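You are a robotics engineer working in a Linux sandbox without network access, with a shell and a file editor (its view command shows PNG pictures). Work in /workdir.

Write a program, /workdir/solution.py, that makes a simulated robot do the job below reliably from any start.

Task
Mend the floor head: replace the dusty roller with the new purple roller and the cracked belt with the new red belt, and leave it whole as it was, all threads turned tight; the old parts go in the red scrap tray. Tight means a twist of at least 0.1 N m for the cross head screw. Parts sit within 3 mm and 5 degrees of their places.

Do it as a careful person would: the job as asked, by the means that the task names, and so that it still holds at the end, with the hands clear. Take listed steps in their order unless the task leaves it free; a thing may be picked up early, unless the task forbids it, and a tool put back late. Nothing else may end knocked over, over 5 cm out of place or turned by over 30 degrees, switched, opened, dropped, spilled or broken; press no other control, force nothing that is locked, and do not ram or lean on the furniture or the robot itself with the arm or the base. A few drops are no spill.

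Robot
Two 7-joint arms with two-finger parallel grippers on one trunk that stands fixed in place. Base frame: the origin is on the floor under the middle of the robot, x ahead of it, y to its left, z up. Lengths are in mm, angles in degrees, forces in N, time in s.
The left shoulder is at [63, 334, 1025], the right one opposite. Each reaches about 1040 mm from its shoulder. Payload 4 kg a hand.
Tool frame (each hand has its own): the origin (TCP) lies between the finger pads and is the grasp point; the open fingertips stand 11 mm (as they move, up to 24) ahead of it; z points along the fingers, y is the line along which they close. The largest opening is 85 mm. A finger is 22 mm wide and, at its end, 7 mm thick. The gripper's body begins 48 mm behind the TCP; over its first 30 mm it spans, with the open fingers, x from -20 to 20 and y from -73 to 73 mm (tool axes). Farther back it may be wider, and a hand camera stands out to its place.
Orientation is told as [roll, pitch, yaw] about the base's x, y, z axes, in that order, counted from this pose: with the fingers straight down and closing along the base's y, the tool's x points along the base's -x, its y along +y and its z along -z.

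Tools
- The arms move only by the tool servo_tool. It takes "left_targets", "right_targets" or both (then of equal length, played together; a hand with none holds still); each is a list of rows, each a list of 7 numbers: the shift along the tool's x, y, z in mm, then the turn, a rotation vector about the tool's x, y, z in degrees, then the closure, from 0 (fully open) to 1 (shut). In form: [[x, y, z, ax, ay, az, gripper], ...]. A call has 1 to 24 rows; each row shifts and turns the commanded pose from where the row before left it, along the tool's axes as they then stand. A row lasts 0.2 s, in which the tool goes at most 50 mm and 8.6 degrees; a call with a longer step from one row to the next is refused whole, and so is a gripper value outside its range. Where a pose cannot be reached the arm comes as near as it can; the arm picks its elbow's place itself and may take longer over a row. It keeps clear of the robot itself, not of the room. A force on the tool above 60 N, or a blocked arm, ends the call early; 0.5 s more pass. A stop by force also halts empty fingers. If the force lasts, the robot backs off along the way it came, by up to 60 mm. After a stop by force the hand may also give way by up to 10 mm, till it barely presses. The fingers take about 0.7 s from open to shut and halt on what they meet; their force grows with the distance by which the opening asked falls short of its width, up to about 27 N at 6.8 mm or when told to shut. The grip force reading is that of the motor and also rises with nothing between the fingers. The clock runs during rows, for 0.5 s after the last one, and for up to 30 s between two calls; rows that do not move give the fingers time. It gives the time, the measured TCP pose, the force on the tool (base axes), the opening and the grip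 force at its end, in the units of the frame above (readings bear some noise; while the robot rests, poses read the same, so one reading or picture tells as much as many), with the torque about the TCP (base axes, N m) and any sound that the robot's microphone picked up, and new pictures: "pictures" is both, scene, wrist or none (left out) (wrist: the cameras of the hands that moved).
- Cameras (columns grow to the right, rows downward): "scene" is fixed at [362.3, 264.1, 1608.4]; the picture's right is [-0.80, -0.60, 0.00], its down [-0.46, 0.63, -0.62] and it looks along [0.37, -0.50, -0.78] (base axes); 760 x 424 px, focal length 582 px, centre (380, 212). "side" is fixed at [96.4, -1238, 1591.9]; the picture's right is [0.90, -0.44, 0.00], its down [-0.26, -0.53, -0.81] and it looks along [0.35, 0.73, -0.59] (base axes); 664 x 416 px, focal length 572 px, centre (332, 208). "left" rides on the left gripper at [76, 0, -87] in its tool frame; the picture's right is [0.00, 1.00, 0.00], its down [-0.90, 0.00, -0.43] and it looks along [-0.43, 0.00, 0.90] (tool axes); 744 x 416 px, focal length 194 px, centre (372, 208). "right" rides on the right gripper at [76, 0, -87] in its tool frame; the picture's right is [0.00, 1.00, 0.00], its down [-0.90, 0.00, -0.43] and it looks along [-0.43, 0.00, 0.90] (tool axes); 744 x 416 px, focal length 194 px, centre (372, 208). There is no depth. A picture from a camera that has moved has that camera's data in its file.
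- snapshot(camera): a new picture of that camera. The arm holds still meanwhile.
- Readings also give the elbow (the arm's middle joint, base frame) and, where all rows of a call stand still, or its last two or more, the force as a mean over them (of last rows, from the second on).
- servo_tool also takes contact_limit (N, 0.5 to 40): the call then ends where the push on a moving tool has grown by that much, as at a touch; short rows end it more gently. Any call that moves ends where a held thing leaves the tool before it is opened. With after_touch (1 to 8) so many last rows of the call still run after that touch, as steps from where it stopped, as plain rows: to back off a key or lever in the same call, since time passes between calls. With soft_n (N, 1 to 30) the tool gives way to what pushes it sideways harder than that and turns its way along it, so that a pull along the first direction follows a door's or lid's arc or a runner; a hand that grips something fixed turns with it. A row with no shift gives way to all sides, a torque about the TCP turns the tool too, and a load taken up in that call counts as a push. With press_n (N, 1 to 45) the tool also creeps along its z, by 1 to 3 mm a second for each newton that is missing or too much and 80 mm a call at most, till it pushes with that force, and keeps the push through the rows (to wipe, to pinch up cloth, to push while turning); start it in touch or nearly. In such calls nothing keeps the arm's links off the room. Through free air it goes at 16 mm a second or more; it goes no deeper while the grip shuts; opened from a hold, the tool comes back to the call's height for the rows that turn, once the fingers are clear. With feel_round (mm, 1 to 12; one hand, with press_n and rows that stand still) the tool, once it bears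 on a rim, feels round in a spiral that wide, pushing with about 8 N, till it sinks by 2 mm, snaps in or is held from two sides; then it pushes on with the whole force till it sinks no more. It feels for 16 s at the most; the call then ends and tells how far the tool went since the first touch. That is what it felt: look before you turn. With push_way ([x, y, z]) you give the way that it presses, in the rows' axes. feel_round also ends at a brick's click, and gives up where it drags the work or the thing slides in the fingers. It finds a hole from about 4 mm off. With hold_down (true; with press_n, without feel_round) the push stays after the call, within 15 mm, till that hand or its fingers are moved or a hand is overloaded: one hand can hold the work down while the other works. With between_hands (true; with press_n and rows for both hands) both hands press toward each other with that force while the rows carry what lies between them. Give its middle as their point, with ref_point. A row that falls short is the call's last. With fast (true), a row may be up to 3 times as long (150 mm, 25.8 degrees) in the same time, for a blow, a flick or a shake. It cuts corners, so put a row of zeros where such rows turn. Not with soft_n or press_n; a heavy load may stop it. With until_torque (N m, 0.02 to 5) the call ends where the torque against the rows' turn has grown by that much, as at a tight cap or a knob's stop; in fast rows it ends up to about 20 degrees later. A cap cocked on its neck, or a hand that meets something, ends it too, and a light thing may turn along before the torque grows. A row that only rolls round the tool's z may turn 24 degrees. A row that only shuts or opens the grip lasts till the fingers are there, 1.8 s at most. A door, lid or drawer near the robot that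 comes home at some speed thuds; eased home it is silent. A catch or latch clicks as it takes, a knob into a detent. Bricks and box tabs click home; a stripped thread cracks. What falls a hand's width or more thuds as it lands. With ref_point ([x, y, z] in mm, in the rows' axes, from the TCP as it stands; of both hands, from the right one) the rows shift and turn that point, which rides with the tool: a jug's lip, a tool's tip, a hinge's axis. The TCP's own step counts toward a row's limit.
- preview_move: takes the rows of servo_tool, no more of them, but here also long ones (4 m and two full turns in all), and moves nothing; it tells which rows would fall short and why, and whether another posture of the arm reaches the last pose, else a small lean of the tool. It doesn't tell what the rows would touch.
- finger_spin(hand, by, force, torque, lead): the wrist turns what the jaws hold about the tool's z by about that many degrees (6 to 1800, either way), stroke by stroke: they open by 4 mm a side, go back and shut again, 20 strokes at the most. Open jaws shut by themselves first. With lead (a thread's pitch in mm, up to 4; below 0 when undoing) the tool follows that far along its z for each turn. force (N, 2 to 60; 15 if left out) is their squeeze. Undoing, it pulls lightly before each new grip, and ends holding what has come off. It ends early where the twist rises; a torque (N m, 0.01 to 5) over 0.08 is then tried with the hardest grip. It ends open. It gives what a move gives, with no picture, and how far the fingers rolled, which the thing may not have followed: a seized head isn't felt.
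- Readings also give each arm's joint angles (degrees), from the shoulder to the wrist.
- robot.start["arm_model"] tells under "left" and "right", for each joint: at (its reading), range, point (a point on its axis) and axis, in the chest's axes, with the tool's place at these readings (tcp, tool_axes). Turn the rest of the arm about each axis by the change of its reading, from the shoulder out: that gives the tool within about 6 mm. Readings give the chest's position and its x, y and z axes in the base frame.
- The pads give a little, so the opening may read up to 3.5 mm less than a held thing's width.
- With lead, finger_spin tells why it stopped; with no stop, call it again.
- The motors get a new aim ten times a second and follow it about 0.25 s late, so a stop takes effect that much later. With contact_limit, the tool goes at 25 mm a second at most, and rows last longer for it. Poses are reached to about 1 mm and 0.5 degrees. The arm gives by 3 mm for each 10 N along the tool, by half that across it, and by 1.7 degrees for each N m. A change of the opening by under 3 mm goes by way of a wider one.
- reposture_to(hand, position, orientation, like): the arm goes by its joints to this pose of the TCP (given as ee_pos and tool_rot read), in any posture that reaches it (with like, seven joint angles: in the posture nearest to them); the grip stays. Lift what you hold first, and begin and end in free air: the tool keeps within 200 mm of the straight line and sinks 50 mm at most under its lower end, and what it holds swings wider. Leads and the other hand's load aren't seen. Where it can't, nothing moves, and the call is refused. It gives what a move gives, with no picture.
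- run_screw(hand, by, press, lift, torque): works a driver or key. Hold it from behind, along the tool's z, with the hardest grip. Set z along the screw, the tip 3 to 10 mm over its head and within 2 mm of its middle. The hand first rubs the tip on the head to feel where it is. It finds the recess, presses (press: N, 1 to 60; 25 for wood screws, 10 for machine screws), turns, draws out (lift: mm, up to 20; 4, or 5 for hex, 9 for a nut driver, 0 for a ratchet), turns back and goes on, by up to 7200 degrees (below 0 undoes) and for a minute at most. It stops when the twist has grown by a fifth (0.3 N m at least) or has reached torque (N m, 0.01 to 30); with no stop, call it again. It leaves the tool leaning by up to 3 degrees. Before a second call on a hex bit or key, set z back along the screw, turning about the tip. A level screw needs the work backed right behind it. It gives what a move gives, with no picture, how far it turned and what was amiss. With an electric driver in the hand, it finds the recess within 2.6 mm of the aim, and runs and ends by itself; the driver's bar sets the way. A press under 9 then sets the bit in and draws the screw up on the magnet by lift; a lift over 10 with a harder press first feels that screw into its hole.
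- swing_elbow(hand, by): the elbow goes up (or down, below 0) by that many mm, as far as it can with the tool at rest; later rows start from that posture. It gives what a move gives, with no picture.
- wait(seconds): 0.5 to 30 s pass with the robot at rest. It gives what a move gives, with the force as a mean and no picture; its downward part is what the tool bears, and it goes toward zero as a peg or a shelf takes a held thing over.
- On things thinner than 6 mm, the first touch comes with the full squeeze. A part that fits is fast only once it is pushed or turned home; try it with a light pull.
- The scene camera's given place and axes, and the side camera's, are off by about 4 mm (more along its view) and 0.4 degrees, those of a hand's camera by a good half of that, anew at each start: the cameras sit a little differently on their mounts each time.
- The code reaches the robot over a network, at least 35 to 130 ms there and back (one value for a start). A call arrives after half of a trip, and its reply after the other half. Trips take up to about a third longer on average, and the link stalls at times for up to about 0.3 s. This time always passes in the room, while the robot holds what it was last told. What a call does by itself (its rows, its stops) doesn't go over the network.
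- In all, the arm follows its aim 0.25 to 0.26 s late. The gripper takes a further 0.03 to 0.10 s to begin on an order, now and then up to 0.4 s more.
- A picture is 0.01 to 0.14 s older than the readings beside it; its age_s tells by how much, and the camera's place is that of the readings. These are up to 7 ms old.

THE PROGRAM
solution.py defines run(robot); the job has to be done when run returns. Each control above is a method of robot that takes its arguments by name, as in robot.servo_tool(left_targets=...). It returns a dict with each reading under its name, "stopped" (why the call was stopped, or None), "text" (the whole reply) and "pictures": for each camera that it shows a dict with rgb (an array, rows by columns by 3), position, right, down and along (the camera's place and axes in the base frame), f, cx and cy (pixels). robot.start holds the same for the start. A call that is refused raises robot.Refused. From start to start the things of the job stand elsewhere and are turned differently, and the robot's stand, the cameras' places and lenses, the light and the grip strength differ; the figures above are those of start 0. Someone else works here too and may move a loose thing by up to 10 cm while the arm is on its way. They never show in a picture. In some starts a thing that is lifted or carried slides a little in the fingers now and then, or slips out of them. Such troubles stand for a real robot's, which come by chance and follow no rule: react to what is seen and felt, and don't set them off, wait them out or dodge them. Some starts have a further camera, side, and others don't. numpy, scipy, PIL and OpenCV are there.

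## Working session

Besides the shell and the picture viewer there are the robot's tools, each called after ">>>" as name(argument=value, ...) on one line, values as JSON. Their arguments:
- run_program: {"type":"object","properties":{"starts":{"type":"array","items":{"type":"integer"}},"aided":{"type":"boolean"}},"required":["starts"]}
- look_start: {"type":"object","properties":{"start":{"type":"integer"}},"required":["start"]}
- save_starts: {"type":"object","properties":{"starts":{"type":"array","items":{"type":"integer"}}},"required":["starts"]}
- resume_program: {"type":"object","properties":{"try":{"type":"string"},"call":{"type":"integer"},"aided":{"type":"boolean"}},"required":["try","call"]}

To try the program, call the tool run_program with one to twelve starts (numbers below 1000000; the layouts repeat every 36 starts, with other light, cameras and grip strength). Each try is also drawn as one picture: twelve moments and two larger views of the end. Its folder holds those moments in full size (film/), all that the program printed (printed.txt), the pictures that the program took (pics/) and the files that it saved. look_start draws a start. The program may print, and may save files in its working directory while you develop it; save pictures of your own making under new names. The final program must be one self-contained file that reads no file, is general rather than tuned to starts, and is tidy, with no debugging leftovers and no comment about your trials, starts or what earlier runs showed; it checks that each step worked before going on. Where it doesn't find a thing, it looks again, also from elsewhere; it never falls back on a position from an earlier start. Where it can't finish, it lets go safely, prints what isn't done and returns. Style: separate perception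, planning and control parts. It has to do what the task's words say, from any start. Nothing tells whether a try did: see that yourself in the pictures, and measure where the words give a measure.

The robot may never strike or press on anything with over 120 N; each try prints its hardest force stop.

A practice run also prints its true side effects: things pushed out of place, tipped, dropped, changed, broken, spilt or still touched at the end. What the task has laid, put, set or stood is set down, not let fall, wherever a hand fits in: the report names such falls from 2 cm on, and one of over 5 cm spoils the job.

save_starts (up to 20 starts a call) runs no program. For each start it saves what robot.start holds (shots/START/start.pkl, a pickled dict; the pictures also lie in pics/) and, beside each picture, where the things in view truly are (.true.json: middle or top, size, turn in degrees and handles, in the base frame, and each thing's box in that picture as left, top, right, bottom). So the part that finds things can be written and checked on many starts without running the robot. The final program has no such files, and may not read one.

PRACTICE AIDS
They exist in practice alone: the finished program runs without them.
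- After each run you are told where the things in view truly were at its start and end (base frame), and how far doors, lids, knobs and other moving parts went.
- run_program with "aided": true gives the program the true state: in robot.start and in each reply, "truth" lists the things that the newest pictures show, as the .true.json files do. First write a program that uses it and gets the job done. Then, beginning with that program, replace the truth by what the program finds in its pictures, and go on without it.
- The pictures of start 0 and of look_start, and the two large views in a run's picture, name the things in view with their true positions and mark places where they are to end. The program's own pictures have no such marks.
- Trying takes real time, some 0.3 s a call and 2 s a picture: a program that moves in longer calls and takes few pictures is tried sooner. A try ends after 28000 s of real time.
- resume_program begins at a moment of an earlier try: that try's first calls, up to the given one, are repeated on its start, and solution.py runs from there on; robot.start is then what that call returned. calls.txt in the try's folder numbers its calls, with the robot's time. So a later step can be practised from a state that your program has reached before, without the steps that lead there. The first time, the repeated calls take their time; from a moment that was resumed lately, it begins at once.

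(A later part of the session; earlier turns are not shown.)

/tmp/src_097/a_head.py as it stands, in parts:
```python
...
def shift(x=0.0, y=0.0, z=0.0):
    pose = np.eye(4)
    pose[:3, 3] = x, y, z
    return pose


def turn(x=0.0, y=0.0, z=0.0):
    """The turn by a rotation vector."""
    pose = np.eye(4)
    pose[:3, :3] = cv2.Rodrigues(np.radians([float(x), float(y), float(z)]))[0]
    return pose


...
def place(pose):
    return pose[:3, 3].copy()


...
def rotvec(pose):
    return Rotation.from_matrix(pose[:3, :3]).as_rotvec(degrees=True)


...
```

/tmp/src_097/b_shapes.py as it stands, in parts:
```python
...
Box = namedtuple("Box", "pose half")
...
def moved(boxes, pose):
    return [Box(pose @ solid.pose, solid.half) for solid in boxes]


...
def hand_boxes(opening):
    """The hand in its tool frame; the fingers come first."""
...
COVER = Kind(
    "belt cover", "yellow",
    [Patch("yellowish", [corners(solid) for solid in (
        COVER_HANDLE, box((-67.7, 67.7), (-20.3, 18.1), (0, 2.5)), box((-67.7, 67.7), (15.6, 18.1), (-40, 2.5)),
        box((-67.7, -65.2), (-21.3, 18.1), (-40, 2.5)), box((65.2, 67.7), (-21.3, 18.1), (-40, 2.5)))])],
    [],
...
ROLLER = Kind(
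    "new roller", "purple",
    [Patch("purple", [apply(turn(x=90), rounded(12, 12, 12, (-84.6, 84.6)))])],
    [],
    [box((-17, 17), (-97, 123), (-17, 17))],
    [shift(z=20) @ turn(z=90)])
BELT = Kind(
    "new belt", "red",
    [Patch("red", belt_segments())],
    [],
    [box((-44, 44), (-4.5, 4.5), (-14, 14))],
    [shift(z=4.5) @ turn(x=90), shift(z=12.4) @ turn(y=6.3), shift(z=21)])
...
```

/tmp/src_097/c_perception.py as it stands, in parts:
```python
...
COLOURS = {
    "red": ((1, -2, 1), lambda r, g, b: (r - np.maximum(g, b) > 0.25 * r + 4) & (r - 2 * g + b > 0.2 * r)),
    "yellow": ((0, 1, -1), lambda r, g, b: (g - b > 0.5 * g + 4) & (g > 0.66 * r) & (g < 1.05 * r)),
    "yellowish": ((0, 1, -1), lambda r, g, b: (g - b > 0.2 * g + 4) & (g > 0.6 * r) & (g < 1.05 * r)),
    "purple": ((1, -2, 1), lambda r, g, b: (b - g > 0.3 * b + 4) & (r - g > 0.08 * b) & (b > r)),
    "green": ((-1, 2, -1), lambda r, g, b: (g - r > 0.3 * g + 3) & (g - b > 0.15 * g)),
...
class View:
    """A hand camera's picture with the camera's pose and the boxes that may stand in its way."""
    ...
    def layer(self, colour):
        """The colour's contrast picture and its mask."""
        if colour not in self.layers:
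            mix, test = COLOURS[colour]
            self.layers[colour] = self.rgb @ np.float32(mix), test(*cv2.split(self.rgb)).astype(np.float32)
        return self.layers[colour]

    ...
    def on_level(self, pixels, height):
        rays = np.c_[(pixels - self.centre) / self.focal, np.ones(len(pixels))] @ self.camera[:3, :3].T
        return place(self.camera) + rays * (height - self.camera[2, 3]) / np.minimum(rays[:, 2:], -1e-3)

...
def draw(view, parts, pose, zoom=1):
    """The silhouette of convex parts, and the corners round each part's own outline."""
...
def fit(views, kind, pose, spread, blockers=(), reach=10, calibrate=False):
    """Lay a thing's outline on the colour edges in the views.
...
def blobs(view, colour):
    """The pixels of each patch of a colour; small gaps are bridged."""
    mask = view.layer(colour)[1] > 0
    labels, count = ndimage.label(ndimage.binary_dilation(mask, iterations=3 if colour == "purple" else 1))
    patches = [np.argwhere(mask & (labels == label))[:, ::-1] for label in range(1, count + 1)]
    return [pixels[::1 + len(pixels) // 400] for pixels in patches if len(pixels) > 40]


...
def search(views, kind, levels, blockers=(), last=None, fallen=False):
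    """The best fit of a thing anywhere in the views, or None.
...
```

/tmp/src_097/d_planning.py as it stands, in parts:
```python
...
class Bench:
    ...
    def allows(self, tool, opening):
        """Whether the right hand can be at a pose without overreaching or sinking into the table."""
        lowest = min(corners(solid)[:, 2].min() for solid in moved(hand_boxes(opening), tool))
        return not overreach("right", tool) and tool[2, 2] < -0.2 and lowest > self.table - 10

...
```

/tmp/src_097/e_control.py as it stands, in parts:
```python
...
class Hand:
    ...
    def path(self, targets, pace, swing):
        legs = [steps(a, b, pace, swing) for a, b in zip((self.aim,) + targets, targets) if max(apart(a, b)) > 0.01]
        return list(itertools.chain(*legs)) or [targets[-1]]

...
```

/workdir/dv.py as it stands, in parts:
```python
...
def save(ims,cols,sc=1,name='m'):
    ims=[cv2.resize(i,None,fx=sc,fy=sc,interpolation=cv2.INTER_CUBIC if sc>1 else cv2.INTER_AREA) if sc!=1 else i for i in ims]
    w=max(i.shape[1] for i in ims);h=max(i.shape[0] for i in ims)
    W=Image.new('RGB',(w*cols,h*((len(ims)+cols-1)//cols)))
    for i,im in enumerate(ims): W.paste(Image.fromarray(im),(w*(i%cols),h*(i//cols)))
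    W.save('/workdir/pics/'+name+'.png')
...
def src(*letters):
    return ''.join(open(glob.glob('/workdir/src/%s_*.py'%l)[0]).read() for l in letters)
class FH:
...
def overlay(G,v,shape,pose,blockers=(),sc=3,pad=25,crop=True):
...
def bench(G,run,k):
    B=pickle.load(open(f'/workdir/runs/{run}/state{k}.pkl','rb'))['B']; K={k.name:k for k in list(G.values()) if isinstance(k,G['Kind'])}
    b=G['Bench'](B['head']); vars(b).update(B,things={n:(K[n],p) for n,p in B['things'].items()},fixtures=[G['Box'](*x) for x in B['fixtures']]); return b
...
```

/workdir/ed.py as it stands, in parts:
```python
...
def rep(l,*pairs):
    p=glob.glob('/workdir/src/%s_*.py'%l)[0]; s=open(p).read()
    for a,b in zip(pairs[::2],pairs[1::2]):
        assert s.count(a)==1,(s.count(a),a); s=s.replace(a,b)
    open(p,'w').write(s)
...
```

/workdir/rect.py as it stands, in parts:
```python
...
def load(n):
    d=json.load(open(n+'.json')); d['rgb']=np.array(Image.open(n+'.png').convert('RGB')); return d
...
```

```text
truly, parts that move: way bar (green end pushed in: it drives in; red: o slides from -5 (shut) to 5 (open) mm: -5 at the start, -5 to 5 on the way, 5 at the end; blue mailer right front ear turns from 90 (shut) to 0 (open) degrees: -0 at the start, -0 to -0 on the way, -0 at the end; blue mailer right outer wall turns from 90 (shut) to 0 (open) degrees: -0 at the start, -0 to -0 on the way, -0 at the end; blue mailer right wall top turns from 90 (shut) to 0 (open) degrees: 0 at the start, 0 to 0 on the way, 0 at the end; blue mailer front wall turns from 90 (shut) to 0 (open) degrees: 0 at the start, 0 to 0 on the way, 0 at the end; blue mailer right inner wall turns from 90 (shut) to 0 (open) degrees: 0 at the start, 0 to 0 on the way, 0 at the end; electric cross screwdriver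 shaft turns from 0 (shut) to 360 (open) degrees: 0 at the start, 0 to 11633.6 on the way, 4614.8 at the end
The floor head is mended.

start 282: the program ran to its end; ended at 809 s after 427 calls; force stops 0; side effects: none; picture: runs/098_start282/film.png
truly, at the start (base frame, mm): purple roller middle [552.0, -298.0, 743.0], turned -90.0 degrees; red belt middle [584.0, -485.0, 741.0], turned -90.0 degrees; yellow belt cover middle [685.0, -196.0, 767.0], turned -90.0 degrees; grey sole plate middle [685.0, -313.0, 786.0], turned -90.0 degrees; cross head screw middle [693.0, -238.0, 781.0], turned -90.0 degrees; cross head screw middle [741.0, -255.0, 781.0], turned -90.0 degrees; dusty roller middle [647.0, -303.0, 760.0], turned -90.0 degrees; scrap top [658.0, -620.0, 724.0], turned -90.0 degrees; electric cross screwdriver middle [829.0, -510.0, 879.0], turned -90.0 degrees
truly, at the end (base frame, mm): purple roller middle [647.0, -303.0, 760.0], turned -90.0 degrees; red belt middle [676.0, -199.0, 760.0], turned -90.0 degrees; yellow belt cover middle [685.0, -196.0, 767.0], turned -90.0 degrees; grey sole plate middle [685.0, -313.0, 786.0], turned -90.0 degrees; cross head screw middle [693.0, -238.0, 781.0], turned 65.0 degrees; cross head screw middle [741.0, -255.0, 781.0], turned 3.0 degrees; dusty roller middle [660.0, -634.0, 742.0], turned 0.0 degrees; cracked belt middle [659.0, -593.0, 737.0], turned -89.0 degrees; scrap top [659.0, -620.0, 724.0], turned -90.0 degrees; blue mailer right front ear middle [476.0, 411.0, 721.0], turned to -0.0 degrees (shut 90.0, open 0.0); blue mailer right outer wall middle [560.0, 400.0, 721.0], turned to -0.0 degrees (shut 90.0, open 0.0); blue mailer right wall top middle [560.0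, 365.0, 721.0], turned to 0.0 degrees (shut 90.0, open 0.0); blue mailer front wall middle [475.0, 530.0, 721.0], turned to 0.0 degrees (shut 90.0, open 0.0); blue mailer right inner wall middle [560.0, 331.0, 721.0], turned to 0.0 degrees (shut 90.0, open 0.0); electric cross screwdriver middle [828.0, -512.0, 879.0], turned -90.0 degrees; blue mailer middle [560.0, 530.0, 721.0], turned -90.0 degrees
truly, parts that move: blue mailer right front ear turns from 90 (shut) to 0 (open) degrees: -0 at the start, -0 to -0 on the way, -0 at the end; blue mailer right outer wall turns from 90 (shut) to 0 (open) degrees: -0 at the start, -0 to -0 on the way, -0 at the end; blue mailer right wall top turns from 90 (shut) to 0 (open) degrees: 0 at the start, 0 to 0 on the way, 0 at the end; blue mailer front wall turns from 90 (shut) to 0 (open) degrees: 0 at the start, 0 to 0 on the way, 0 at the end; blue mailer right inner wall turns from 90 (shut) to 0 (open) degrees: 0 at the start, 0 to 0 on the way, 0 at the end; blue mailer right back ear turns from 90 (shut) to 0 (open) degrees: 0 at the start, 0 to 0 on the way, 0 at the end; blue mailer back wall turns from 90 (shut) to 0 (open) degrees: -0 at the start, -0 to -0 on the way, -0 at the end; way bar (green end pushed in: it drives in; red: o slides from -5 (shut) to 5 (open) mm: -5 at the start, -5 to 5 on the way, 5 at the end
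The floor head is mended.

start 286: the program ran to its end; ended at 1048 s after 524 calls; force stops 0; side effects: none; picture: runs/098_start286/film.png
truly, at the start (base frame, mm): purple roller middle [552.0, -298.0, 743.0], turned -90.0 degrees; red belt middle [566.0, -533.0, 724.0], turned 171.0 degrees; yellow belt cover middle [685.0, -196.0, 767.0], turned -90.0 degrees; grey sole plate middle [685.0, -313.0, 786.0], turned -90.0 degrees; cross head screw middle [693.0, -238.0, 781.0], turned -90.0 degrees; cross head screw middle [741.0, -255.0, 781.0], turned -90.0 degrees; dusty roller middle [647.0, -303.0, 760.0], turned -90.0 degrees; scrap top [658.0, -620.0, 724.0], turned -90.0 degrees; yellow bristle strip middle [610.0, -775.0, 785.0], turned -90.0 degrees; red scrap tray middle [658.0, -620.0, 732.0], turned -90.0 degrees; address label middle [713.0, 200.0, 795.0], turned -90.0 degrees; green bristle strip middle [660.0, -775.0, 785.0], turned -90.0 degrees; electric cross screwdriver middle [829.0, -510.0, 879.0], turned -90.0 degrees; green bristle strip middle [710.0, -775.0, 785.0], turned -90.0 degrees; label feeder middle [761.0, 200.0, 757.0], turned -90.0 degrees; way bar (green end pushed in: it drives in; red: o middle [834.0, -510.0, 828.0], slid to -5.0 (shut -5.0, open 5.0)
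truly, at the end (base frame, mm): purple roller middle [647.0, -304.0, 760.0], turned -90.0 degrees; red belt middle [676.0, -199.0, 760.0], turned -88.0 degrees; yellow belt cover middle [685.0, -196.0, 767.0], turned -90.0 degrees; grey sole plate middle [685.0, -314.0, 786.0], turned -90.0 degrees; cross head screw middle [693.0, -238.0, 781.0], turned 159.0 degrees; cross head screw middle [741.0, -255.0, 781.0], turned -144.0 degrees; dusty roller middle [660.0, -637.0, 742.0], turned 0.0 degrees; cracked belt middle [658.0, -593.0, 737.0], turned -90.0 degrees; scrap top [658.0, -621.0, 724.0], turned -90.0 degrees; blue mailer right front ear middle [477.0, 411.0, 721.0], turned to -0.0 degrees (shut 90.0, open 0.0); blue mailer right outer wall middle [560.0, 400.0, 721.0], turned to -0.0 degrees (shut 90.0, open 0.0); blue mailer right wall top middle [560.0, 365.0, 721.0], turned to 0.0 degrees (shut 90.0, open 0.0); blue mailer front wall middle [475.0, 530.0, 721.0], turned to 0.0 degrees (shut 90.0, open 0.0); blue mailer right inner wall middle [560.0, 331.0, 721.0], turned to 0.0 degrees (shut 90.0, open 0.0); electric cross screwdriver middle [829.0, -513.0, 879.0], turned -89.0 degrees; blue mailer middle [560.0, 530.0, 721.0], turned -90.0 degrees
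truly, parts that move: way bar (green end pushed in: it drives in; red: o slides from -5 (shut) to 5 (open) mm: -5 at the start, -5 to 5 on the way, 5 at the end; blue mailer right front ear turns from 90 (shut) to 0 (open) degrees: -0 at the start, -0 to -0 on the way, -0 at the end; blue mailer right outer wall turns from 90 (shut) to 0 (open) degrees: -0 at the start, -0 to -0 on the way, -0 at the end; blue mailer right wall top turns from 90 (shut) to 0 (open) degrees: 0 at the start, 0 to 0 on the way, 0 at the end; blue mailer front wall turns from 90 (shut) to 0 (open) degrees: 0 at the start, 0 to 0 on the way, 0 at the end; blue mailer right inner wall turns from 90 (shut) to 0 (open) degrees: 0 at the start, 0 to 0 on the way, 0 at the end; electric cross screwdriver shaft turns from 0 (shut) to 360 (open) degrees: 0 at the start, 0 to 12974.8 on the way, 5949.2 at the end
The floor head is mended.
```

```bash
cd /workdir; for d in runs/098_start*; do echo -n "${d#runs/098_start}:$(grep -c " wait" $d/calls.txt) "; done; echo; grep "snapshot\|wait" runs/098_start272/calls.txt | awk '{if($4=="snapshot")n++; else print n, $0}'; sed -n '/^def search/,/^def still_there/p' src/c_perception.py
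```

```text
233:1 234:2 235:0 253:0 254:0 262:0 267:1 272:8 273:0 280:0 282:0 286:2 
55 267 542.1 s wait
84 386 781.9 s wait
114 538 1100.1 s wait
123 559 1137.5 s wait
132 580 1175.0 s wait
141 601 1212.9 s wait
150 622 1250.5 s wait
159 643 1288.0 s wait
def search(views, kind, levels, blockers=(), last=None, fallen=False):
    """The best fit of a thing anywhere in the views, or None.

    The plate and the standing cover look alike from both ends, so they are taken to face about as they last did.
    """
    rests = [shift(z=level) @ rest for rest in (tumbles(kind) if fallen else kind.rests) for level in levels]
    poses = [pose for view in views for pose in guesses(view, kind, rests)]
    if last is not None and (kind is PLATE or kind is COVER):
        poses = [pose for pose in poses if pose[:3, 0] @ last[:3, 0] > 0 or pose[2, 2] < 0.8]
    poses.sort(key=lambda pose: -sum(overlap(view, patch, pose, blockers) for view in views for patch in kind.shape))
    chosen = []
    for pose in poses:
        if len(chosen) < (50 if fallen else 12) and all(max(apart(pose, other)) > 10 + 5 * fallen for other in chosen):
            chosen.append(pose)
    fits = (fit(views, kind, pose, freedoms(kind, pose, fallen), blockers) for pose in chosen)
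    return max(fits, key=merit, default=None)


def freedoms(kind, pose, fallen):
    """How far a lying thing may be from a guess, in its own axes. The plate's thin stripe hardly tells its height."""
    if fallen:
        return [15, 15, 15, 10, 0 if extent(kind)[1].argmax() == 1 else 10, 10]
    upright = np.abs(pose[2, :3]) > 0.7
    return [*np.where(upright, 0 if kind is PLATE else 5, 20), *np.where(upright, 10, 0.02)]


def bristle_match(view, pose):
    """How well the roller's bristle rows lie on their colours and break up the purple of its body."""
    eye = apply(inv(pose), place(view.camera))[::2]
    purple = view.layer("purple")[0]
    body = np.percentile(sample(purple, view.project(apply(pose, bristle_tufts(0) * [0, 1, 0]))), 70) + 1
    match = 0.0
    for row, colour in enumerate((None, "yellow", "green")):
        tufts = bristle_tufts(row)
        rays = (eye - tufts[:, ::2]) / norm(eye - tufts[:, ::2], axis=1, keepdims=True)
        in_line = np.abs(tufts[:, 0] * rays[:, 1] - tufts[:, 2] * rays[:, 0]) < 11
        in_front = (tufts[:, ::2] * rays).sum(1) > 0
        shown, pixels = view.shows(apply(pose, tufts)), view.project(apply(pose, tufts))
        match += 2 * (0.6 - np.clip(sample(purple, pixels).ravel() / body, 0, 1))[shown & in_line & in_front].sum()
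        if colour:
            match += (sample(view.layer(colour)[1], pixels).ravel() - 0.5)[shown & (in_front | ~in_line)].sum()
    return match


def rolled(views, pose, flips=(0, 180)):
    """Turn a fitted roller end for end and about its axis till its bristle rows match."""
    def match(candidate):
        return sum(bristle_match(view, candidate) for view in views)

    pose = max((pose @ turn(z=flip) @ turn(y=roll) for flip in flips for roll in range(0, 360, 4)), key=match)
    return max((pose @ turn(y=roll) for roll in np.arange(-4, 4.1, 0.5)), key=match)


def toppled(views, pose, blockers):
    """The cover is nearly square across: of all ways to turn it within its outline, take the cleanest fit."""
    middle = shift(0, -2, -19)
    poses = [pose @ middle @ turn(x=side) @ turn(z=end) @ inv(middle) for side in range(0, 360, 90) for end in (0, 180)]
    fits = (fit(views, COVER, each, freedoms(COVER, each, True), blockers) for each in poses)
    return max(fits, key=lambda found: merit(found) * found.share ** 4).pose


def aimed_by_bit(view, pose):
    """Swing the held driver's pose about its grip till the bit is where it shows against the yellow cover."""
    along, across = np.meshgrid(np.arange(-20, 24, 0.1), np.arange(-8, 8.1, 0.2), indexing="ij")
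    rgb = sample(view.rgb, view.project(apply(pose, DRIVER_TIP + np.dstack([along, across, 0 * along]))))
    yellow = (rgb[..., 1] - rgb[..., 2]) / (rgb[..., 1] + 1)
    steel = yellow < 0.6 * np.percentile(yellow, 70)
    widths = steel.sum(1)
    full = np.median(widths[-50:])
    narrow = np.flatnonzero(widths < 9)
    if not 15 < full < 50 or not len(narrow):
        return None
    x, y = along[narrow[-1], 0] - BIT_POINT, across[narrow[-1]:][steel[narrow[-1]:]].mean()
    return pose @ turn(*np.degrees(np.array([-y, x]) / DRIVER_TIP[2]))


def locate(views, kind, table, blockers, last, fallen):
    """The pose of a thing that lies about, or None; last is where it was last known to be."""
    fits = [search(views, kind, [table], blockers, last, fallen)]
    if last is not None and kind is not PLATE and not fallen:
        fits.append(fit(views, kind, last, (10, 10, 10, 3, 3 * (kind is not ROLLER), 5), blockers))
    found = max(filter(convincing, fits), key=merit, default=None)
    if found is None:
        return None
    if kind is DRIVER:
        return fit(views, kind, shift(*place(found.pose)), (10, 10, 5, 0, 0, 0), blockers).pose
    if kind is COVER and found.pose[2, 2] < 0.8:
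        return toppled(views, found.pose, blockers)
    return rolled(views, found.pose) if kind is ROLLER else found.pose


def still_there(view, kind, pose, table, blockers):
```

```bash
cd /workdir; cat > /tmp/v.py <<'E'
import sys; sys.path.insert(0,'/workdir')
from dv import *
F=sorted(f for f in glob.glob(f'runs/098_start272/pics/*.png') if '/000_' not in f)
for n in range(104,125): print(n,F[n-1][-13:],json.load(open(F[n-1][:-3]+'json'))['position'],end='; ')
save([np.array(Image.open(F[n-1]).convert('RGB')) for n in (115,116,119,120)],2,0.8,name='cover272')
E
python /tmp/v.py
```

```text
104 569_right.png [645.0, -106.8, 948.9]; 105 571_right.png [645.1, -216.6, 946.8]; 106 573_right.png [567.8, 7.2, 951.7]; 107 575_right.png [535.8, 79.0, 947.5]; 108 577_right.png [555.4, -509.3, 1089.0]; 109 579_right.png [555.0, -294.7, 1089.3]; 110 581_right.png [541.0, -95.4, 1086.6]; 111 583_right.png [484.5, -69.5, 1087.4]; 112 585_right.png [618.2, -230.1, 1086.1]; 113 587_right.png [613.9, -432.4, 1086.4]; 114 589_right.png [471.0, -626.4, 1089.9]; 115 594_right.png [571.6, 2.2, 948.7]; 116 596_right.png [533.6, 79.2, 947.1]; 117 599_right.png [559.5, -508.7, 1086.3]; 118 601_right.png [553.9, -295.9, 1088.0]; 119 603_right.png [541.7, -97.8, 1086.6]; 120 605_right.png [487.9, -71.1, 1088.0]; 121 607_right.png [619.9, -230.1, 1088.7]; 122 609_right.png [615.4, -433.6, 1086.7]; 123 611_right.png [472.3, -632.0, 1086.8]; 124 616_right.png [572.2, 5.8, 948.8]; 
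```

View /workdir/pics/cover272.png

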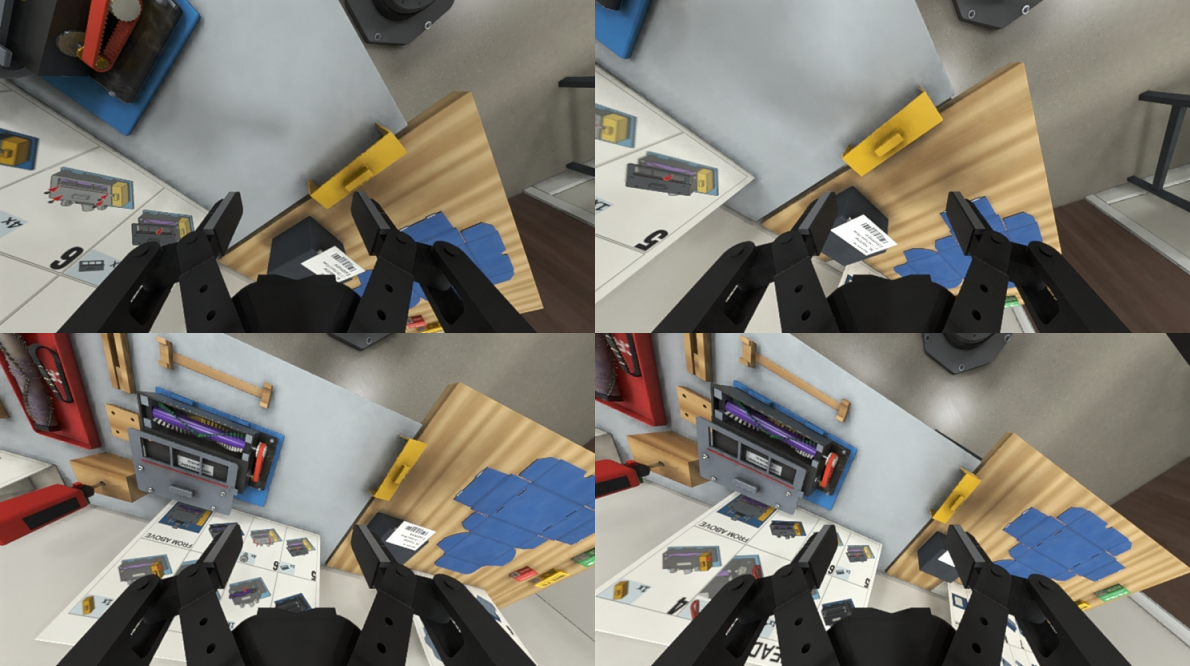

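```bash
cd /workdir; sed -n '1,/^def search/p' src/c_perception.py
```

```text
# ======================================================================================
# Perception
# ======================================================================================

Fit = namedtuple("Fit", "pose share count")

# For each colour: a mix of the channels that falls across the thing's outline, and a test for its pixels.
COLOURS = {
    "red": ((1, -2, 1), lambda r, g, b: (r - np.maximum(g, b) > 0.25 * r + 4) & (r - 2 * g + b > 0.2 * r)),
    "yellow": ((0, 1, -1), lambda r, g, b: (g - b > 0.5 * g + 4) & (g > 0.66 * r) & (g < 1.05 * r)),
    "yellowish": ((0, 1, -1), lambda r, g, b: (g - b > 0.2 * g + 4) & (g > 0.6 * r) & (g < 1.05 * r)),
    "purple": ((1, -2, 1), lambda r, g, b: (b - g > 0.3 * b + 4) & (r - g > 0.08 * b) & (b > r)),
    "green": ((-1, 2, -1), lambda r, g, b: (g - r > 0.3 * g + 3) & (g - b > 0.15 * g)),
}


class View:
    """A hand camera's picture with the camera's pose and the boxes that may stand in its way."""

    def __init__(self, picture, hand, blockers):
        rgb = picture["rgb"].astype(np.float32)
        self.told = np.eye(4)
        self.told[:3] = np.column_stack([picture[key] for key in ("right", "down", "along", "position")])
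        self.focal, self.centre = picture["f"], np.array([picture["cx"], picture["cy"]]) - 0.5
        self.size = np.array(rgb.shape[1::-1])
        self.hand, self.tool, self.blockers = hand, hand.pose, blockers
        bright = rgb.max(2)
        greys = rgb[(np.ptp(rgb, axis=2) < 0.25 * bright) & (bright > 60) & (bright < 250)]
        cast = np.median(greys / greys.mean(1, keepdims=True), axis=0) if len(greys) else np.ones(3, np.float32)
        self.rgb = cv2.GaussianBlur(rgb / cast, (0, 0), 0.6)
        self.layers = {}

    @property
    def camera(self):
        return self.hand.base_fix @ self.told @ self.hand.mount_fix

    def layer(self, colour):
        """The colour's contrast picture and its mask."""
        if colour not in self.layers:
            mix, test = COLOURS[colour]
            self.layers[colour] = self.rgb @ np.float32(mix), test(*cv2.split(self.rgb)).astype(np.float32)
        return self.layers[colour]

    def compare(self, earlier, level):
        """Add the layer of what has changed since an earlier view from the same place."""
        spots = self.on_level(np.indices(self.size).T.reshape(-1, 2), level).reshape(self.rgb.shape)
        now, before = np.log(self.rgb + 12), np.log(sample(earlier.rgb, earlier.project(spots)) + 12)
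        now -= np.median(now - before, axis=(0, 1))
        change = np.maximum(cv2.erode(before, None) - now, now - cv2.dilate(before, None)).max(2)
        change = ndimage.grey_closing(change, 3)
        self.layers["changed"] = 100 * change, np.float32(change > 0.2)

    def project(self, points):
        local = apply(inv(self.camera), points)
        return self.centre + self.focal * local[..., :2] / np.maximum(local[..., 2:], 5.0)

    def on_level(self, pixels, height):
        rays = np.c_[(pixels - self.centre) / self.focal, np.ones(len(pixels))] @ self.camera[:3, :3].T
        return place(self.camera) + rays * (height - self.camera[2, 3]) / np.minimum(rays[:, 2:], -1e-3)

    def shows(self, points, blockers=()):
        """Which of the points lie in the picture with nothing known in front of them."""
        pixels = self.project(points)
        shown = np.all((pixels > 3) & (pixels < self.size - 4), axis=1)
        for solid in [*self.blockers, *blockers]:
            into = inv(solid.pose)
            eye = apply(into, place(self.camera))
            rays = apply(into, points) - eye + 1e-9
            first, second = (-solid.half - eye) / rays, (solid.half - eye) / rays
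            enter, leave = np.minimum(first, second).max(1), np.maximum(first, second).min(1)
            shown &= ~((enter < leave) & (enter < 1) & (enter > 0))
        return shown


def sample(picture, pixels):
    pixels = np.float32(pixels)
    return cv2.remap(picture, pixels[..., 0], pixels[..., 1], cv2.INTER_LINEAR, borderMode=cv2.BORDER_REPLICATE)


def draw(view, parts, pose, zoom=1):
    """The silhouette of convex parts, and the corners round each part's own outline."""
    canvas = np.zeros(view.size[::-1] * zoom, np.uint8)
    pixels = np.float32(view.project(apply(pose, np.concatenate(parts))))
    rims = []
    for part, spots in zip(parts, np.split(pixels, np.cumsum([len(part) for part in parts]))):
        rim = cv2.convexHull(spots, returnPoints=False)[:, 0]
        cv2.fillConvexPoly(canvas, np.int32(np.round(spots[rim] * zoom * 16)), 1, shift=4)
        rims.append(part[rim])
    return canvas, rims


def outline(view, parts, pose, blockers):
    """Points of a thing that lie on its visible silhouette, and their outward directions in the picture."""
    canvas, rims = draw(view, parts, pose, zoom=2)
    starts, ends = np.concatenate(rims), np.concatenate([np.roll(rim, -1, axis=0) for rim in rims])
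    runs = view.project(apply(pose, ends)) - view.project(apply(pose, starts))
    lengths = np.clip(norm(runs, axis=1), 1e-6, 400)
    marks = np.interp(np.arange(1, lengths.sum(), 2.0), np.append(0, np.cumsum(lengths)), np.arange(len(runs) + 1))
    edge = np.minimum(marks.astype(int), len(runs) - 1)
    points = starts[edge] + (marks - edge)[:, None] * (ends - starts)[edge]
    normals = (runs[:, ::-1] * [1, -1] / np.maximum(norm(runs, axis=1), 1e-6)[:, None])[edge]
    shown = view.shows(apply(pose, points), blockers)
    points, normals = points[shown], normals[shown]
    beside = view.project(apply(pose, points))[:, None] + normals[:, None] * [[1.0], [2.5]]
    beside = np.int32(np.round(2 * beside))
    free = ~canvas[beside[..., 1], beside[..., 0]].any(1)
    return points[free], normals[free]


def edge_offsets(view, colour, pixels, normals, reach):
    """How far along each normal the colour ends; nan where it does not."""
    contrast, mask = view.layer(colour)
    along = np.arange(-reach - 2.5, reach + 2.6, 0.5)
    lines = pixels[:, None] + along[:, None] * normals[:, None]
    profile, inside = sample(contrast, lines), sample(mask, lines)
    fall = profile[:, 3:-5] - profile[:, 5:-3]
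    before, here, after = fall[:, :-2], fall[:, 1:-1], fall[:, 2:]
    usable = (here >= before) & (here >= after) & (here > 4) & (inside[:, 3:-7] > 0.3) & (inside[:, 10:] < 0.5)
    best = np.argmax(usable * np.sqrt(np.abs(here)) * np.exp(-(along[5:-5] / reach) ** 2), axis=1)
    pick = np.arange(len(best)), best
    peak = 0.25 * (before[pick] - after[pick]) / np.minimum(before[pick] - 2 * here[pick] + after[pick], -1e-6)
    return np.where(usable[pick], along[5:-5][best] + peak, np.nan)


def outline_errors(view, shape, pose, blockers, reach):
    """The outline's errors in pixels, and their slopes by the thing's pose and by the camera's mount."""
    errors, slopes = [np.zeros(0)], [np.zeros((0, 12))]
    to_camera = inv(view.camera) @ pose
    for patch in shape:
        points, normals = outline(view, patch.parts, pose, blockers)
        if len(points):
            errors.append(edge_offsets(view, patch.colour, view.project(apply(pose, points)), normals, reach))
            local = apply(to_camera, points)
            grade = np.c_[normals, -(normals * local[:, :2]).sum(1) / local[:, 2]] * view.focal / local[:, 2:]
            own = grade @ to_camera[:3, :3]
            slopes.append(np.c_[own, np.radians(np.cross(points, own)), -grade, np.radians(np.cross(grade, local))])
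    return np.concatenate(errors), np.concatenate(slopes)


def fit(views, kind, pose, spread, blockers=(), reach=10, calibrate=False):
    """Lay a thing's outline on the colour edges in the views.

    spread tells how far each of the six freedoms may leave the first guess.
    calibrate corrects the camera's mount as well.
    """
    hand, guess = views[0].hand, pose
    stiffness = 1 / np.maximum([*spread, *np.multiply(calibrate, [2.5, 2.5, 2.5, 0.25, 0.25, 0.25])], 1e-4) ** 2
    for span in (reach, reach, reach, 0.6 * reach, 0.6 * reach, 3, 3, 2, 2, 2):
        span = max(2, round(span))
        screens = [*blockers, *moved(kind.screens, pose)]
        found = [outline_errors(view, kind.shape, pose, screens, span) for view in views]
        errors, slopes = map(np.concatenate, zip(*found))
        seen = ~np.isnan(errors)
        weighted = slopes[seen].T / (1 + (errors[seen] / (0.4 * span)) ** 2) ** 2
        gone = inv(guess) @ pose
        drift = np.concatenate([place(gone), rotvec(gone), place(hand.mount_fix), rotvec(hand.mount_fix)])
        drift[6:] *= calibrate
        step = np.linalg.solve(weighted @ slopes[seen] + np.diag(stiffness),
                               weighted @ errors[seen] - stiffness * drift)
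        pose = pose @ nudge(step[:6])
        if calibrate:
            hand.mount_fix = hand.mount_fix @ nudge(step[6:])
    count = int((np.abs(errors[seen]) < 1.2).sum())
    return Fit(pose, count / max(len(errors), 1), count)


def merit(found):
    return found.count * found.share ** 2


def convincing(found):
    return found is not None and found.share > 0.5 and found.count > 50


def blobs(view, colour):
    """The pixels of each patch of a colour; small gaps are bridged."""
    mask = view.layer(colour)[1] > 0
    labels, count = ndimage.label(ndimage.binary_dilation(mask, iterations=3 if colour == "purple" else 1))
    patches = [np.argwhere(mask & (labels == label))[:, ::-1] for label in range(1, count + 1)]
    return [pixels[::1 + len(pixels) // 400] for pixels in patches if len(pixels) > 40]


def overlap(view, patch, pose, blockers):
    """How well a patch's silhouette covers its colour and nothing more, from 0 to 1."""
    if not view.shows(apply(pose, [np.concatenate(patch.parts).mean(0)]), blockers)[0]:
        return 0.0
    canvas = draw(view, patch.parts, pose)[0]
    left, top, width, height = cv2.boundingRect(canvas)
    window = np.s_[max(top - 8, 0):top + height + 8, max(left - 8, 0):left + width + 8]
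    drawn, seen = (cv2.GaussianBlur(np.float32(layer[window]), (0, 0), 2)
                   for layer in (canvas, view.layer(patch.colour)[1]))
    return np.minimum(drawn, seen).sum() / (np.maximum(drawn, seen)[drawn > 1e-3].sum() + 50)


def extent(kind):
    """The middle of a thing's coloured part and its lengths along its axes."""
    points = np.concatenate(kind.shape[0].parts)
    return (points.min(0) + points.max(0)) / 2, np.ptp(points, axis=0)


def tumbles(kind):
    """Poses over a level in which a fallen thing may have come to lie."""
    middle, lengths = extent(kind)
    sides = [turn(z=90)] if lengths.argmax() == 1 else [turn(x=angle) for angle in (0, 45, 90, 135)]
    for side, slope, height in itertools.product(sides, (-22, 0, 22), (10, 30, 50, 70)):
        yield shift(z=height) @ turn(y=slope) @ side @ shift(*-middle)


def guesses(view, kind, rests):
    """Poses in which a thing that lies in one of some rests would give rise to a blob of the view."""
    middle, lengths = extent(kind)
    for pixels, rest in itertools.product(blobs(view, kind.colour), rests):
        spots = view.on_level(pixels, apply(rest, middle)[2])[:, :2]
        centre, sides, angle = cv2.minAreaRect(np.float32(spots))
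        if 0.4 < max(sides) / lengths.max() < 3 and norm(centre - view.camera[:2, 3]) < 500:
            for yaw in angle + np.arange(0, 360, 90):
                pose = turn(z=yaw) @ rest
                yield shift(*(centre - apply(pose, middle)[:2])) @ pose


def search(views, kind, levels, blockers=(), last=None, fallen=False):
```

```bash
cd /workdir; cat > /tmp/v2.py <<'E'
import sys; sys.path.insert(0,'/workdir')
from dv import *
exec(src(*'abcd'))
F=sorted(f for f in glob.glob(f'runs/098_start272/pics/*.png') if '/000_' not in f)
def mk(n):
    d=json.load(open(F[n-1][:-3]+'json')); d['rgb']=np.array(Image.open(F[n-1]).convert('RGB'))
    v=View(d,FH(),[]); C=np.eye(4); C[:3]=np.column_stack([[0,1,0],[-.9,0,-.43],[-.43,0,.9],[76,0,-87]]); T=v.told@np.linalg.inv(C)
    v.blockers=[Box(b.pose,b.half+1.5) for b in moved(hand_boxes(85)[:10],T)]; v.raw=d['rgb']; return v
if __name__=='__main__':
    V=[mk(n) for n in (115,116)]
    last=shift(590,141.5,760)@turn(z=5)
    f=fit(V,COVER,last,(10,10,10,3,3,5)); print(place(f.pose),rotvec(f.pose),f[1:]); print(search(V,COVER,[720],(),last))
    ims=[]
    for v in V:
        ims.append(overlay(globals(),v,COVER.shape,f.pose,sc=2))
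        raw=v.raw; r,g,b=cv2.split(v.rgb); s=np.clip((g-b)/(g+1),0,1)
        v.raw=np.uint8(np.dstack([s*255,v.layer('yellow')[1]*120,v.layer('yellowish')[1]*120])); ims.append(overlay(globals(),v,COVER.shape,f.pose,sc=2)); v.raw=raw
        m=draw(v,COVER.shape[0].parts,f.pose)[0]; print('in',np.percentile(s[cv2.erode(m,None,iterations=2)>0],[2,20,50,80]),'wood',np.percentile(s[(cv2.dilate(m,None,iterations=4)==0)&(v.layer('yellowish')[1]>0)],[20,50,80,98]))
    save(ims,4,name='cover272')
E
python /tmp/v2.py
```

```text
[589.41 139.94 761.83] [-0.79 -0.08  4.43] (0.3825136612021858, 210)
Fit(pose=array([[  1.  ,  -0.08,   0.  , 589.43],
       [  0.08,   1.  ,   0.  , 139.84],
       [ -0.  ,  -0.  ,   1.  , 762.31],
       [  0.  ,   0.  ,   0.  ,   1.  ]]), share=0.3822463768115942, count=211)
in [0.56 0.64 0.67 0.69] wood [0.26 0.28 0.3  0.61]
in [0.63 0.66 0.69 0.71] wood [0.25 0.27 0.29 0.36]
```

View /workdir/pics/cover272.png

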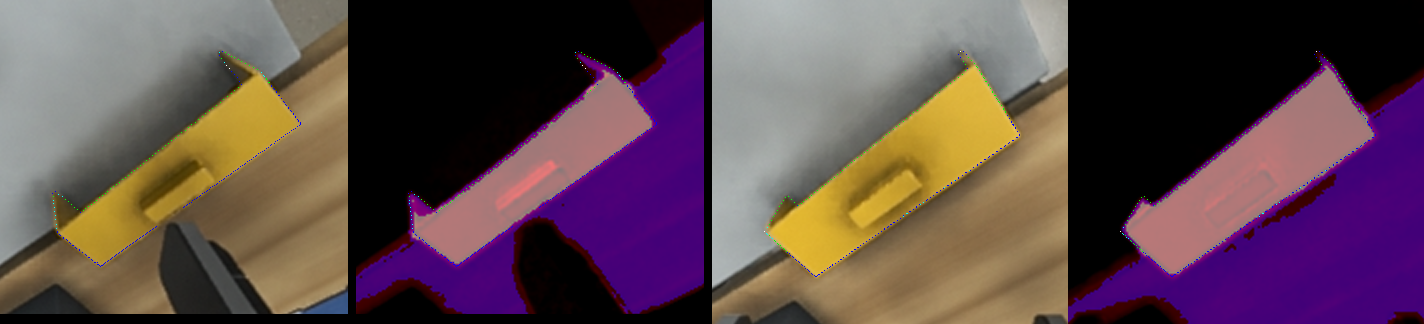

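```bash
cd /workdir; cat > /tmp/v3.py <<'E'
import sys; sys.path.insert(0,'/workdir')
from dv import *
exec(src(*'abcd'))
from multiprocessing import Pool
cv2.setNumThreads(1)
def one(f):
    d=json.load(open(f[:-3]+'json')); d['rgb']=np.array(Image.open(f).convert('RGB')); v=View(d,FH(),[])
    ch=cv2.split(v.rgb); Y=COLOURS['yellow'][1](*ch); P=ndimage.binary_opening(COLOURS['yellowish'][1](*ch)&~Y,iterations=2)
    L,n=ndimage.label(P); A=np.bincount(L.ravel()); out=[]
    YL,_=ndimage.label(Y); YA=np.bincount(YL.ravel()); YA[0]=0
    for k in np.flatnonzero(A>1500):
        if k:
            px=np.argwhere(L==k)[:,::-1]; p=np.median(v.on_level(px[::20],730),axis=0)
            touch=YA[YL[ndimage.binary_dilation(L==k,iterations=2)]].max()
            out.append((f[5:].replace('/pics',''),int(A[k]),int(p[0]),int(p[1]),int(touch)))
    return out
F=[f for f in glob.glob('runs/09[278]_start*/pics/*.png') if '/000_' not in f]
with Pool(8) as p: R=sum(p.map(one,F,50),[])
print(len(F),len(R))
on=[r for r in R if 470<r[2]<950 and -900<r[3]<110]
cov=sorted([r for r in on if r[4]>500],key=lambda r:-r[1]); print('on table touching yellow',len(cov)); [print(r) for r in cov[:8]]
b=[r[1] for r in R if r[3]>=110 and r[4]>500]; print('bench touching yellow',len(b),np.percentile(b,[0,10,30,50,90]))
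pickle.dump(R,open('/tmp/R.pkl','wb'))
E
python /tmp/v3.py
```

```text
2967 9384
on table touching yellow 576
('098_start272/216_right.png', 34336, 712, -730, 4390)
('097_start222/198_right.png', 32682, 715, -737, 4658)
('098_start253/226_right.png', 32114, 710, -734, 3978)
('092_start212/200_right.png', 31907, 718, -735, 4229)
('092_start221/199_right.png', 31725, 712, -780, 3545)
('092_start217/225_right.png', 31659, 709, -733, 3322)
('092_start214/206_right.png', 31651, 706, -790, 4141)
('097_start360/212_right.png', 31578, 712, -729, 3868)
bench touching yellow 230 [ 1540.   2854.1  5867.9 13103.5 32129.8]
```

```bash
cd /workdir; cat > /tmp/v4.py <<'E'
import sys; sys.path.insert(0,'/workdir')
from dv import *
R=pickle.load(open('/tmp/R.pkl','rb'))
cov=sorted([r for r in R if 470<r[2]<950 and -330<r[3]<110 and r[4]>500],key=lambda r:-r[1]); print(len(cov),np.percentile([r[1] for r in cov],[50,90,99,100])); [print(r) for r in cov[:6]]
sys.path.insert(0,'/tmp'); from v2 import *
for n in range(20,108):
    v=mk(n)
    if v.told[1,3]>-100 and 'right' in F[n-1]:
        for px in blobs(v,'yellow'):
            p=np.median(v.on_level(px,760),axis=0)
            if len(px)>200 and 480<p[0]<800 and -110<p[1]<200: print(n,p[:2].round(),end='; ')
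E
python /tmp/v4.py
```

```text
48 [2944.   4013.5  5186.37 5200.  ]
('097_start324/365_right.png', 5200, 619, -112, 5272)
('092_start212/364_right.png', 5171, 621, -114, 6434)
('097_start229/386_right.png', 5132, 627, -162, 5589)
('097_start227/417_right.png', 4727, 620, -112, 5999)
('097_start229/314_right.png', 4276, 594, -15, 3188)
('097_start229/318_right.png', 3901, 678, -14, 2736)
33 [643.  63.]; 47 [590.  81.]; 48 [637.  57.]; 49 [647.  49.]; 50 [567.  95.]; 51 [616.  65.]; 53 [589.  83.]; 54 [614.  71.]; 55 [622.  67.]; 60 [577. 128.]; 61 [585. 130.]; 62 [578. 131.]; 63 [571. 130.]; 64 [589. 143.]; 65 [539. 137.]; 65 [639. 140.]; 66 [570. 137.]; 68 [576. 139.]; 70 [599. 134.]; 71 [566. 139.]; 71 [684. 176.]; 72 [537. 141.]; 72 [642. 136.]; 73 [575. 140.]; 75 [614. 145.]; 76 [583. 135.]; 77 [571. 138.]; 78 [536. 140.]; 78 [639. 140.]; 80 [575. 139.]; 81 [611. 144.]; 82 [611. 143.]; 83 [569. 138.]; 84 [536. 140.]; 84 [639. 140.]; 86 [575. 140.]; 87 [612. 145.]; 88 [612. 144.]; 89 [571. 138.]; 90 [536. 140.]; 90 [638. 139.]; 92 [576. 140.]; 93 [601. 139.]; 94 [603. 139.]; 106 [578. 140.]; 107 [579. 138.]; 
```

```bash
cd /workdir; sed -n 252,296p runs/098_start272/calls.txt | awk '{printf "%s:%s ", $2, substr($4,1,4)}'; cat > /tmp/v.py <<'E'
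import sys; sys.path.insert(0,'/workdir')
from dv import *
F=sorted(f for f in glob.glob(f'runs/098_start272/pics/*.png') if '/000_' not in f)
save([np.array(Image.open(F[n-1]).convert('RGB')) for n in (48,51,54,55,58,60)],3,0.6,name='cover272')
E
python /tmp/v.py
```

```text
515.6:serv 515.7:snap 517.5:serv 517.6:snap 519.6:prev 520.8:serv 525.5:serv 525.6:snap 528.0:serv 529.4:serv 531.5:serv 532.7:serv 536.1:serv 536.2:snap 540.5:serv 542.1:wait 543.1:serv 546.4:serv 547.6:serv 550.9:serv 552.3:serv 552.4:snap 554.1:serv 554.2:snap 556.1:serv 556.2:snap 557.9:serv 558.0:snap 567.1:serv 567.2:snap 568.7:serv 568.8:snap 570.6:serv 570.7:snap 572.2:serv 572.3:snap 579.0:prev 580.2:serv 585.3:serv 587.4:serv 589.0:serv 591.1:serv 592.3:serv 595.7:serv 595.8:snap 
```

View /workdir/pics/cover272.png

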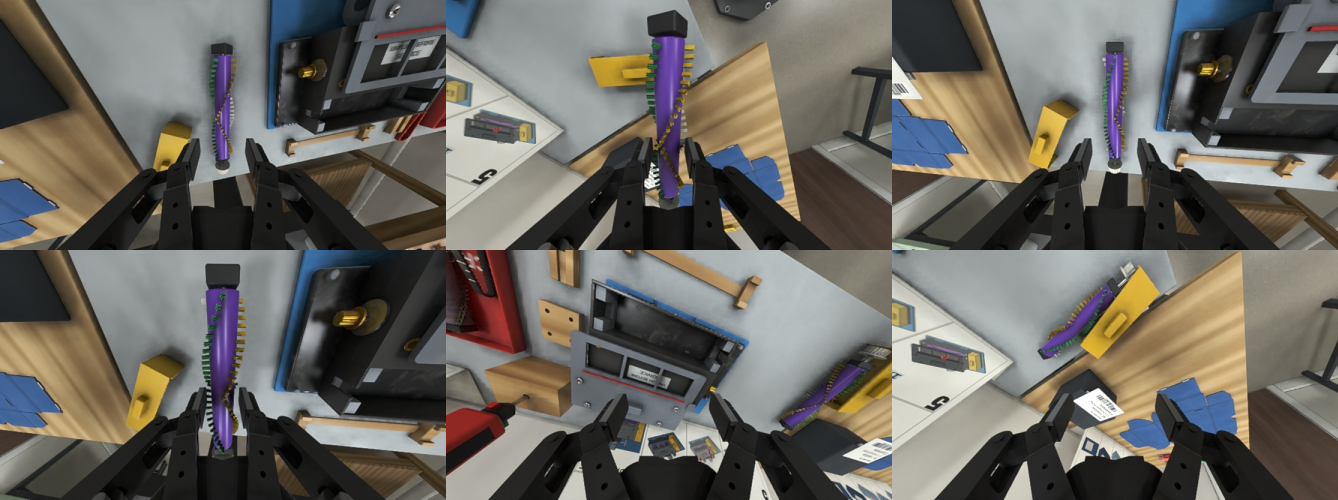

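```bash
cd /workdir; cat > /tmp/e2.py <<'E'
from ed import *
rep('c','''            self.layers[colour] = self.rgb @ np.float32(mix), test(*cv2.split(self.rgb)).astype(np.float32)
''','''            mask = test(*cv2.split(self.rgb))
            if colour == "yellowish":
                mask &= ~wood(mask & (self.layer("yellow")[1] == 0))
            self.layers[colour] = self.rgb @ np.float32(mix), np.float32(mask)
''','''def sample(picture, pixels):
''','''def wood(pale):
    """Those patches of pale yellow that are too large to be shaded sides of the cover."""
    labels, _ = ndimage.label(ndimage.binary_opening(pale, iterations=2))
    large = (labels > 0) & (np.bincount(labels.ravel())[labels] > 8000)
    return pale & ndimage.binary_dilation(large)


def sample(picture, pixels):
''')
E
PYTHONPATH=. python /tmp/e2.py; sed -n '/^def still_there/,/^def in_fingers/p' src/c_perception.py; cat > /tmp/v5.py <<'E'
import sys; sys.path.insert(0,'/tmp'); from v2 import *
for ns in ((115,116),(106,107),(117,118,119),(120,121,122,123),(60,61),(60,),(54,),(48,)):
    V=[mk(n) for n in ns]; last=shift(620,70,760)@turn(z=-15)
    f=search(V,COVER,[720],(),last); print(ns,f and (place(f.pose),rotvec(f.pose)[2].round(),round(f.share,2),f.count))
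E
python /tmp/v5.py
```

```text
def still_there(view, kind, pose, table, blockers):
    """Whether a view shows a thing at a pose, and not better anywhere else."""
    here = fit([view], kind, pose, (1.5, 1.5, 1.5, 0, 0, 0), blockers, reach=4)
    elsewhere = search([view], kind, [table], blockers, pose)
    if convincing(elsewhere) and apart(elsewhere.pose, pose)[0] > 15 and merit(elsewhere) > 1.3 * merit(here):
        return False
    return here.share > 0.35


def in_fingers(view, holder):
(115, 116) (array([589.37, 140.25, 761.68]), np.float64(4.0), 0.75, 412)
(106, 107) (array([589.4 , 140.39, 761.8 ]), np.float64(5.0), 0.86, 480)
(117, 118, 119) (array([588.73, 139.31, 761.53]), np.float64(4.0), 0.71, 377)
(120, 121, 122, 123) (array([589.12, 139.46, 761.76]), np.float64(4.0), 0.6, 362)
(60, 61) (array([593.26, 133.76, 761.91]), np.float64(13.0), 0.81, 507)
(60,) (array([593.21, 133.69, 761.8 ]), np.float64(13.0), 0.84, 281)
(54,) (array([595.39,  78.74, 764.86]), np.float64(-31.0), 1.0, 168)
(48,) (array([617.5 ,  68.04, 763.77]), np.float64(-31.0), 0.33, 42)
```

```bash
cd /workdir; sed -n '/def fetch_cover/,/def eye_way/p' src/f_job.py; cat > /tmp/q2.py <<'E'
import sys,pickle,warnings; warnings.simplefilter('ignore'); sys.path.insert(0,'/workdir')
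from dv import src,bench
exec(src(*'abcd')); b=bench(globals(),'093_start216',7)
for K,G,rest in ((COVER,cover_grasps,shift(z=40)),(ROLLER,roller_grasps,ROLLER.rests[0]),(BELT,belt_grasps,BELT.rests[0])):
    print(K.name)
    for y in (20,60,100,140):
        row=''
        for x in range(520,841,40):
            p=shift(x,y,b.table)@rest; row+='#' if any(b.allows(p@g.tool,g.opening) for g in G(p)) else '.'
        print(' y',y,row)
E
python /tmp/q2.py; ls -d runs/07[78]_start*/state9.pkl | head -4
```

```text
    def fetch_cover(self, height):
        """Lift the cover by its handle. One that has fallen over is first stood up, a turn at a time."""
        for _ in range(4):
            self.pick_up(COVER, cover_grasps, height)
            if self.right.load.grip[2, 2] < -0.8:
                return
            self.park()
            if self.bench.pose(COVER)[2, 2] < 0.8:
                self.bench.fallen.add(COVER.name)
        raise Setback("the belt cover does not stand up")

    def take_off_cover(self):
        self.fetch_cover(55)
        self.park()

    def eye_way_to_tray(self):
belt cover
 y 20 ######...
 y 60 #####....
 y 100 #####....
 y 140 ####.....
new roller
 y 20 #########
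 y 60 #########
 y 100 #########
 y 140 #########
new belt
 y 20 #########
 y 60 #########
 y 100 #########
 y 140 #########
runs/077_start100/state9.pkl
runs/077_start101/state9.pkl
runs/077_start168/state9.pkl
runs/077_start76/state9.pkl
```

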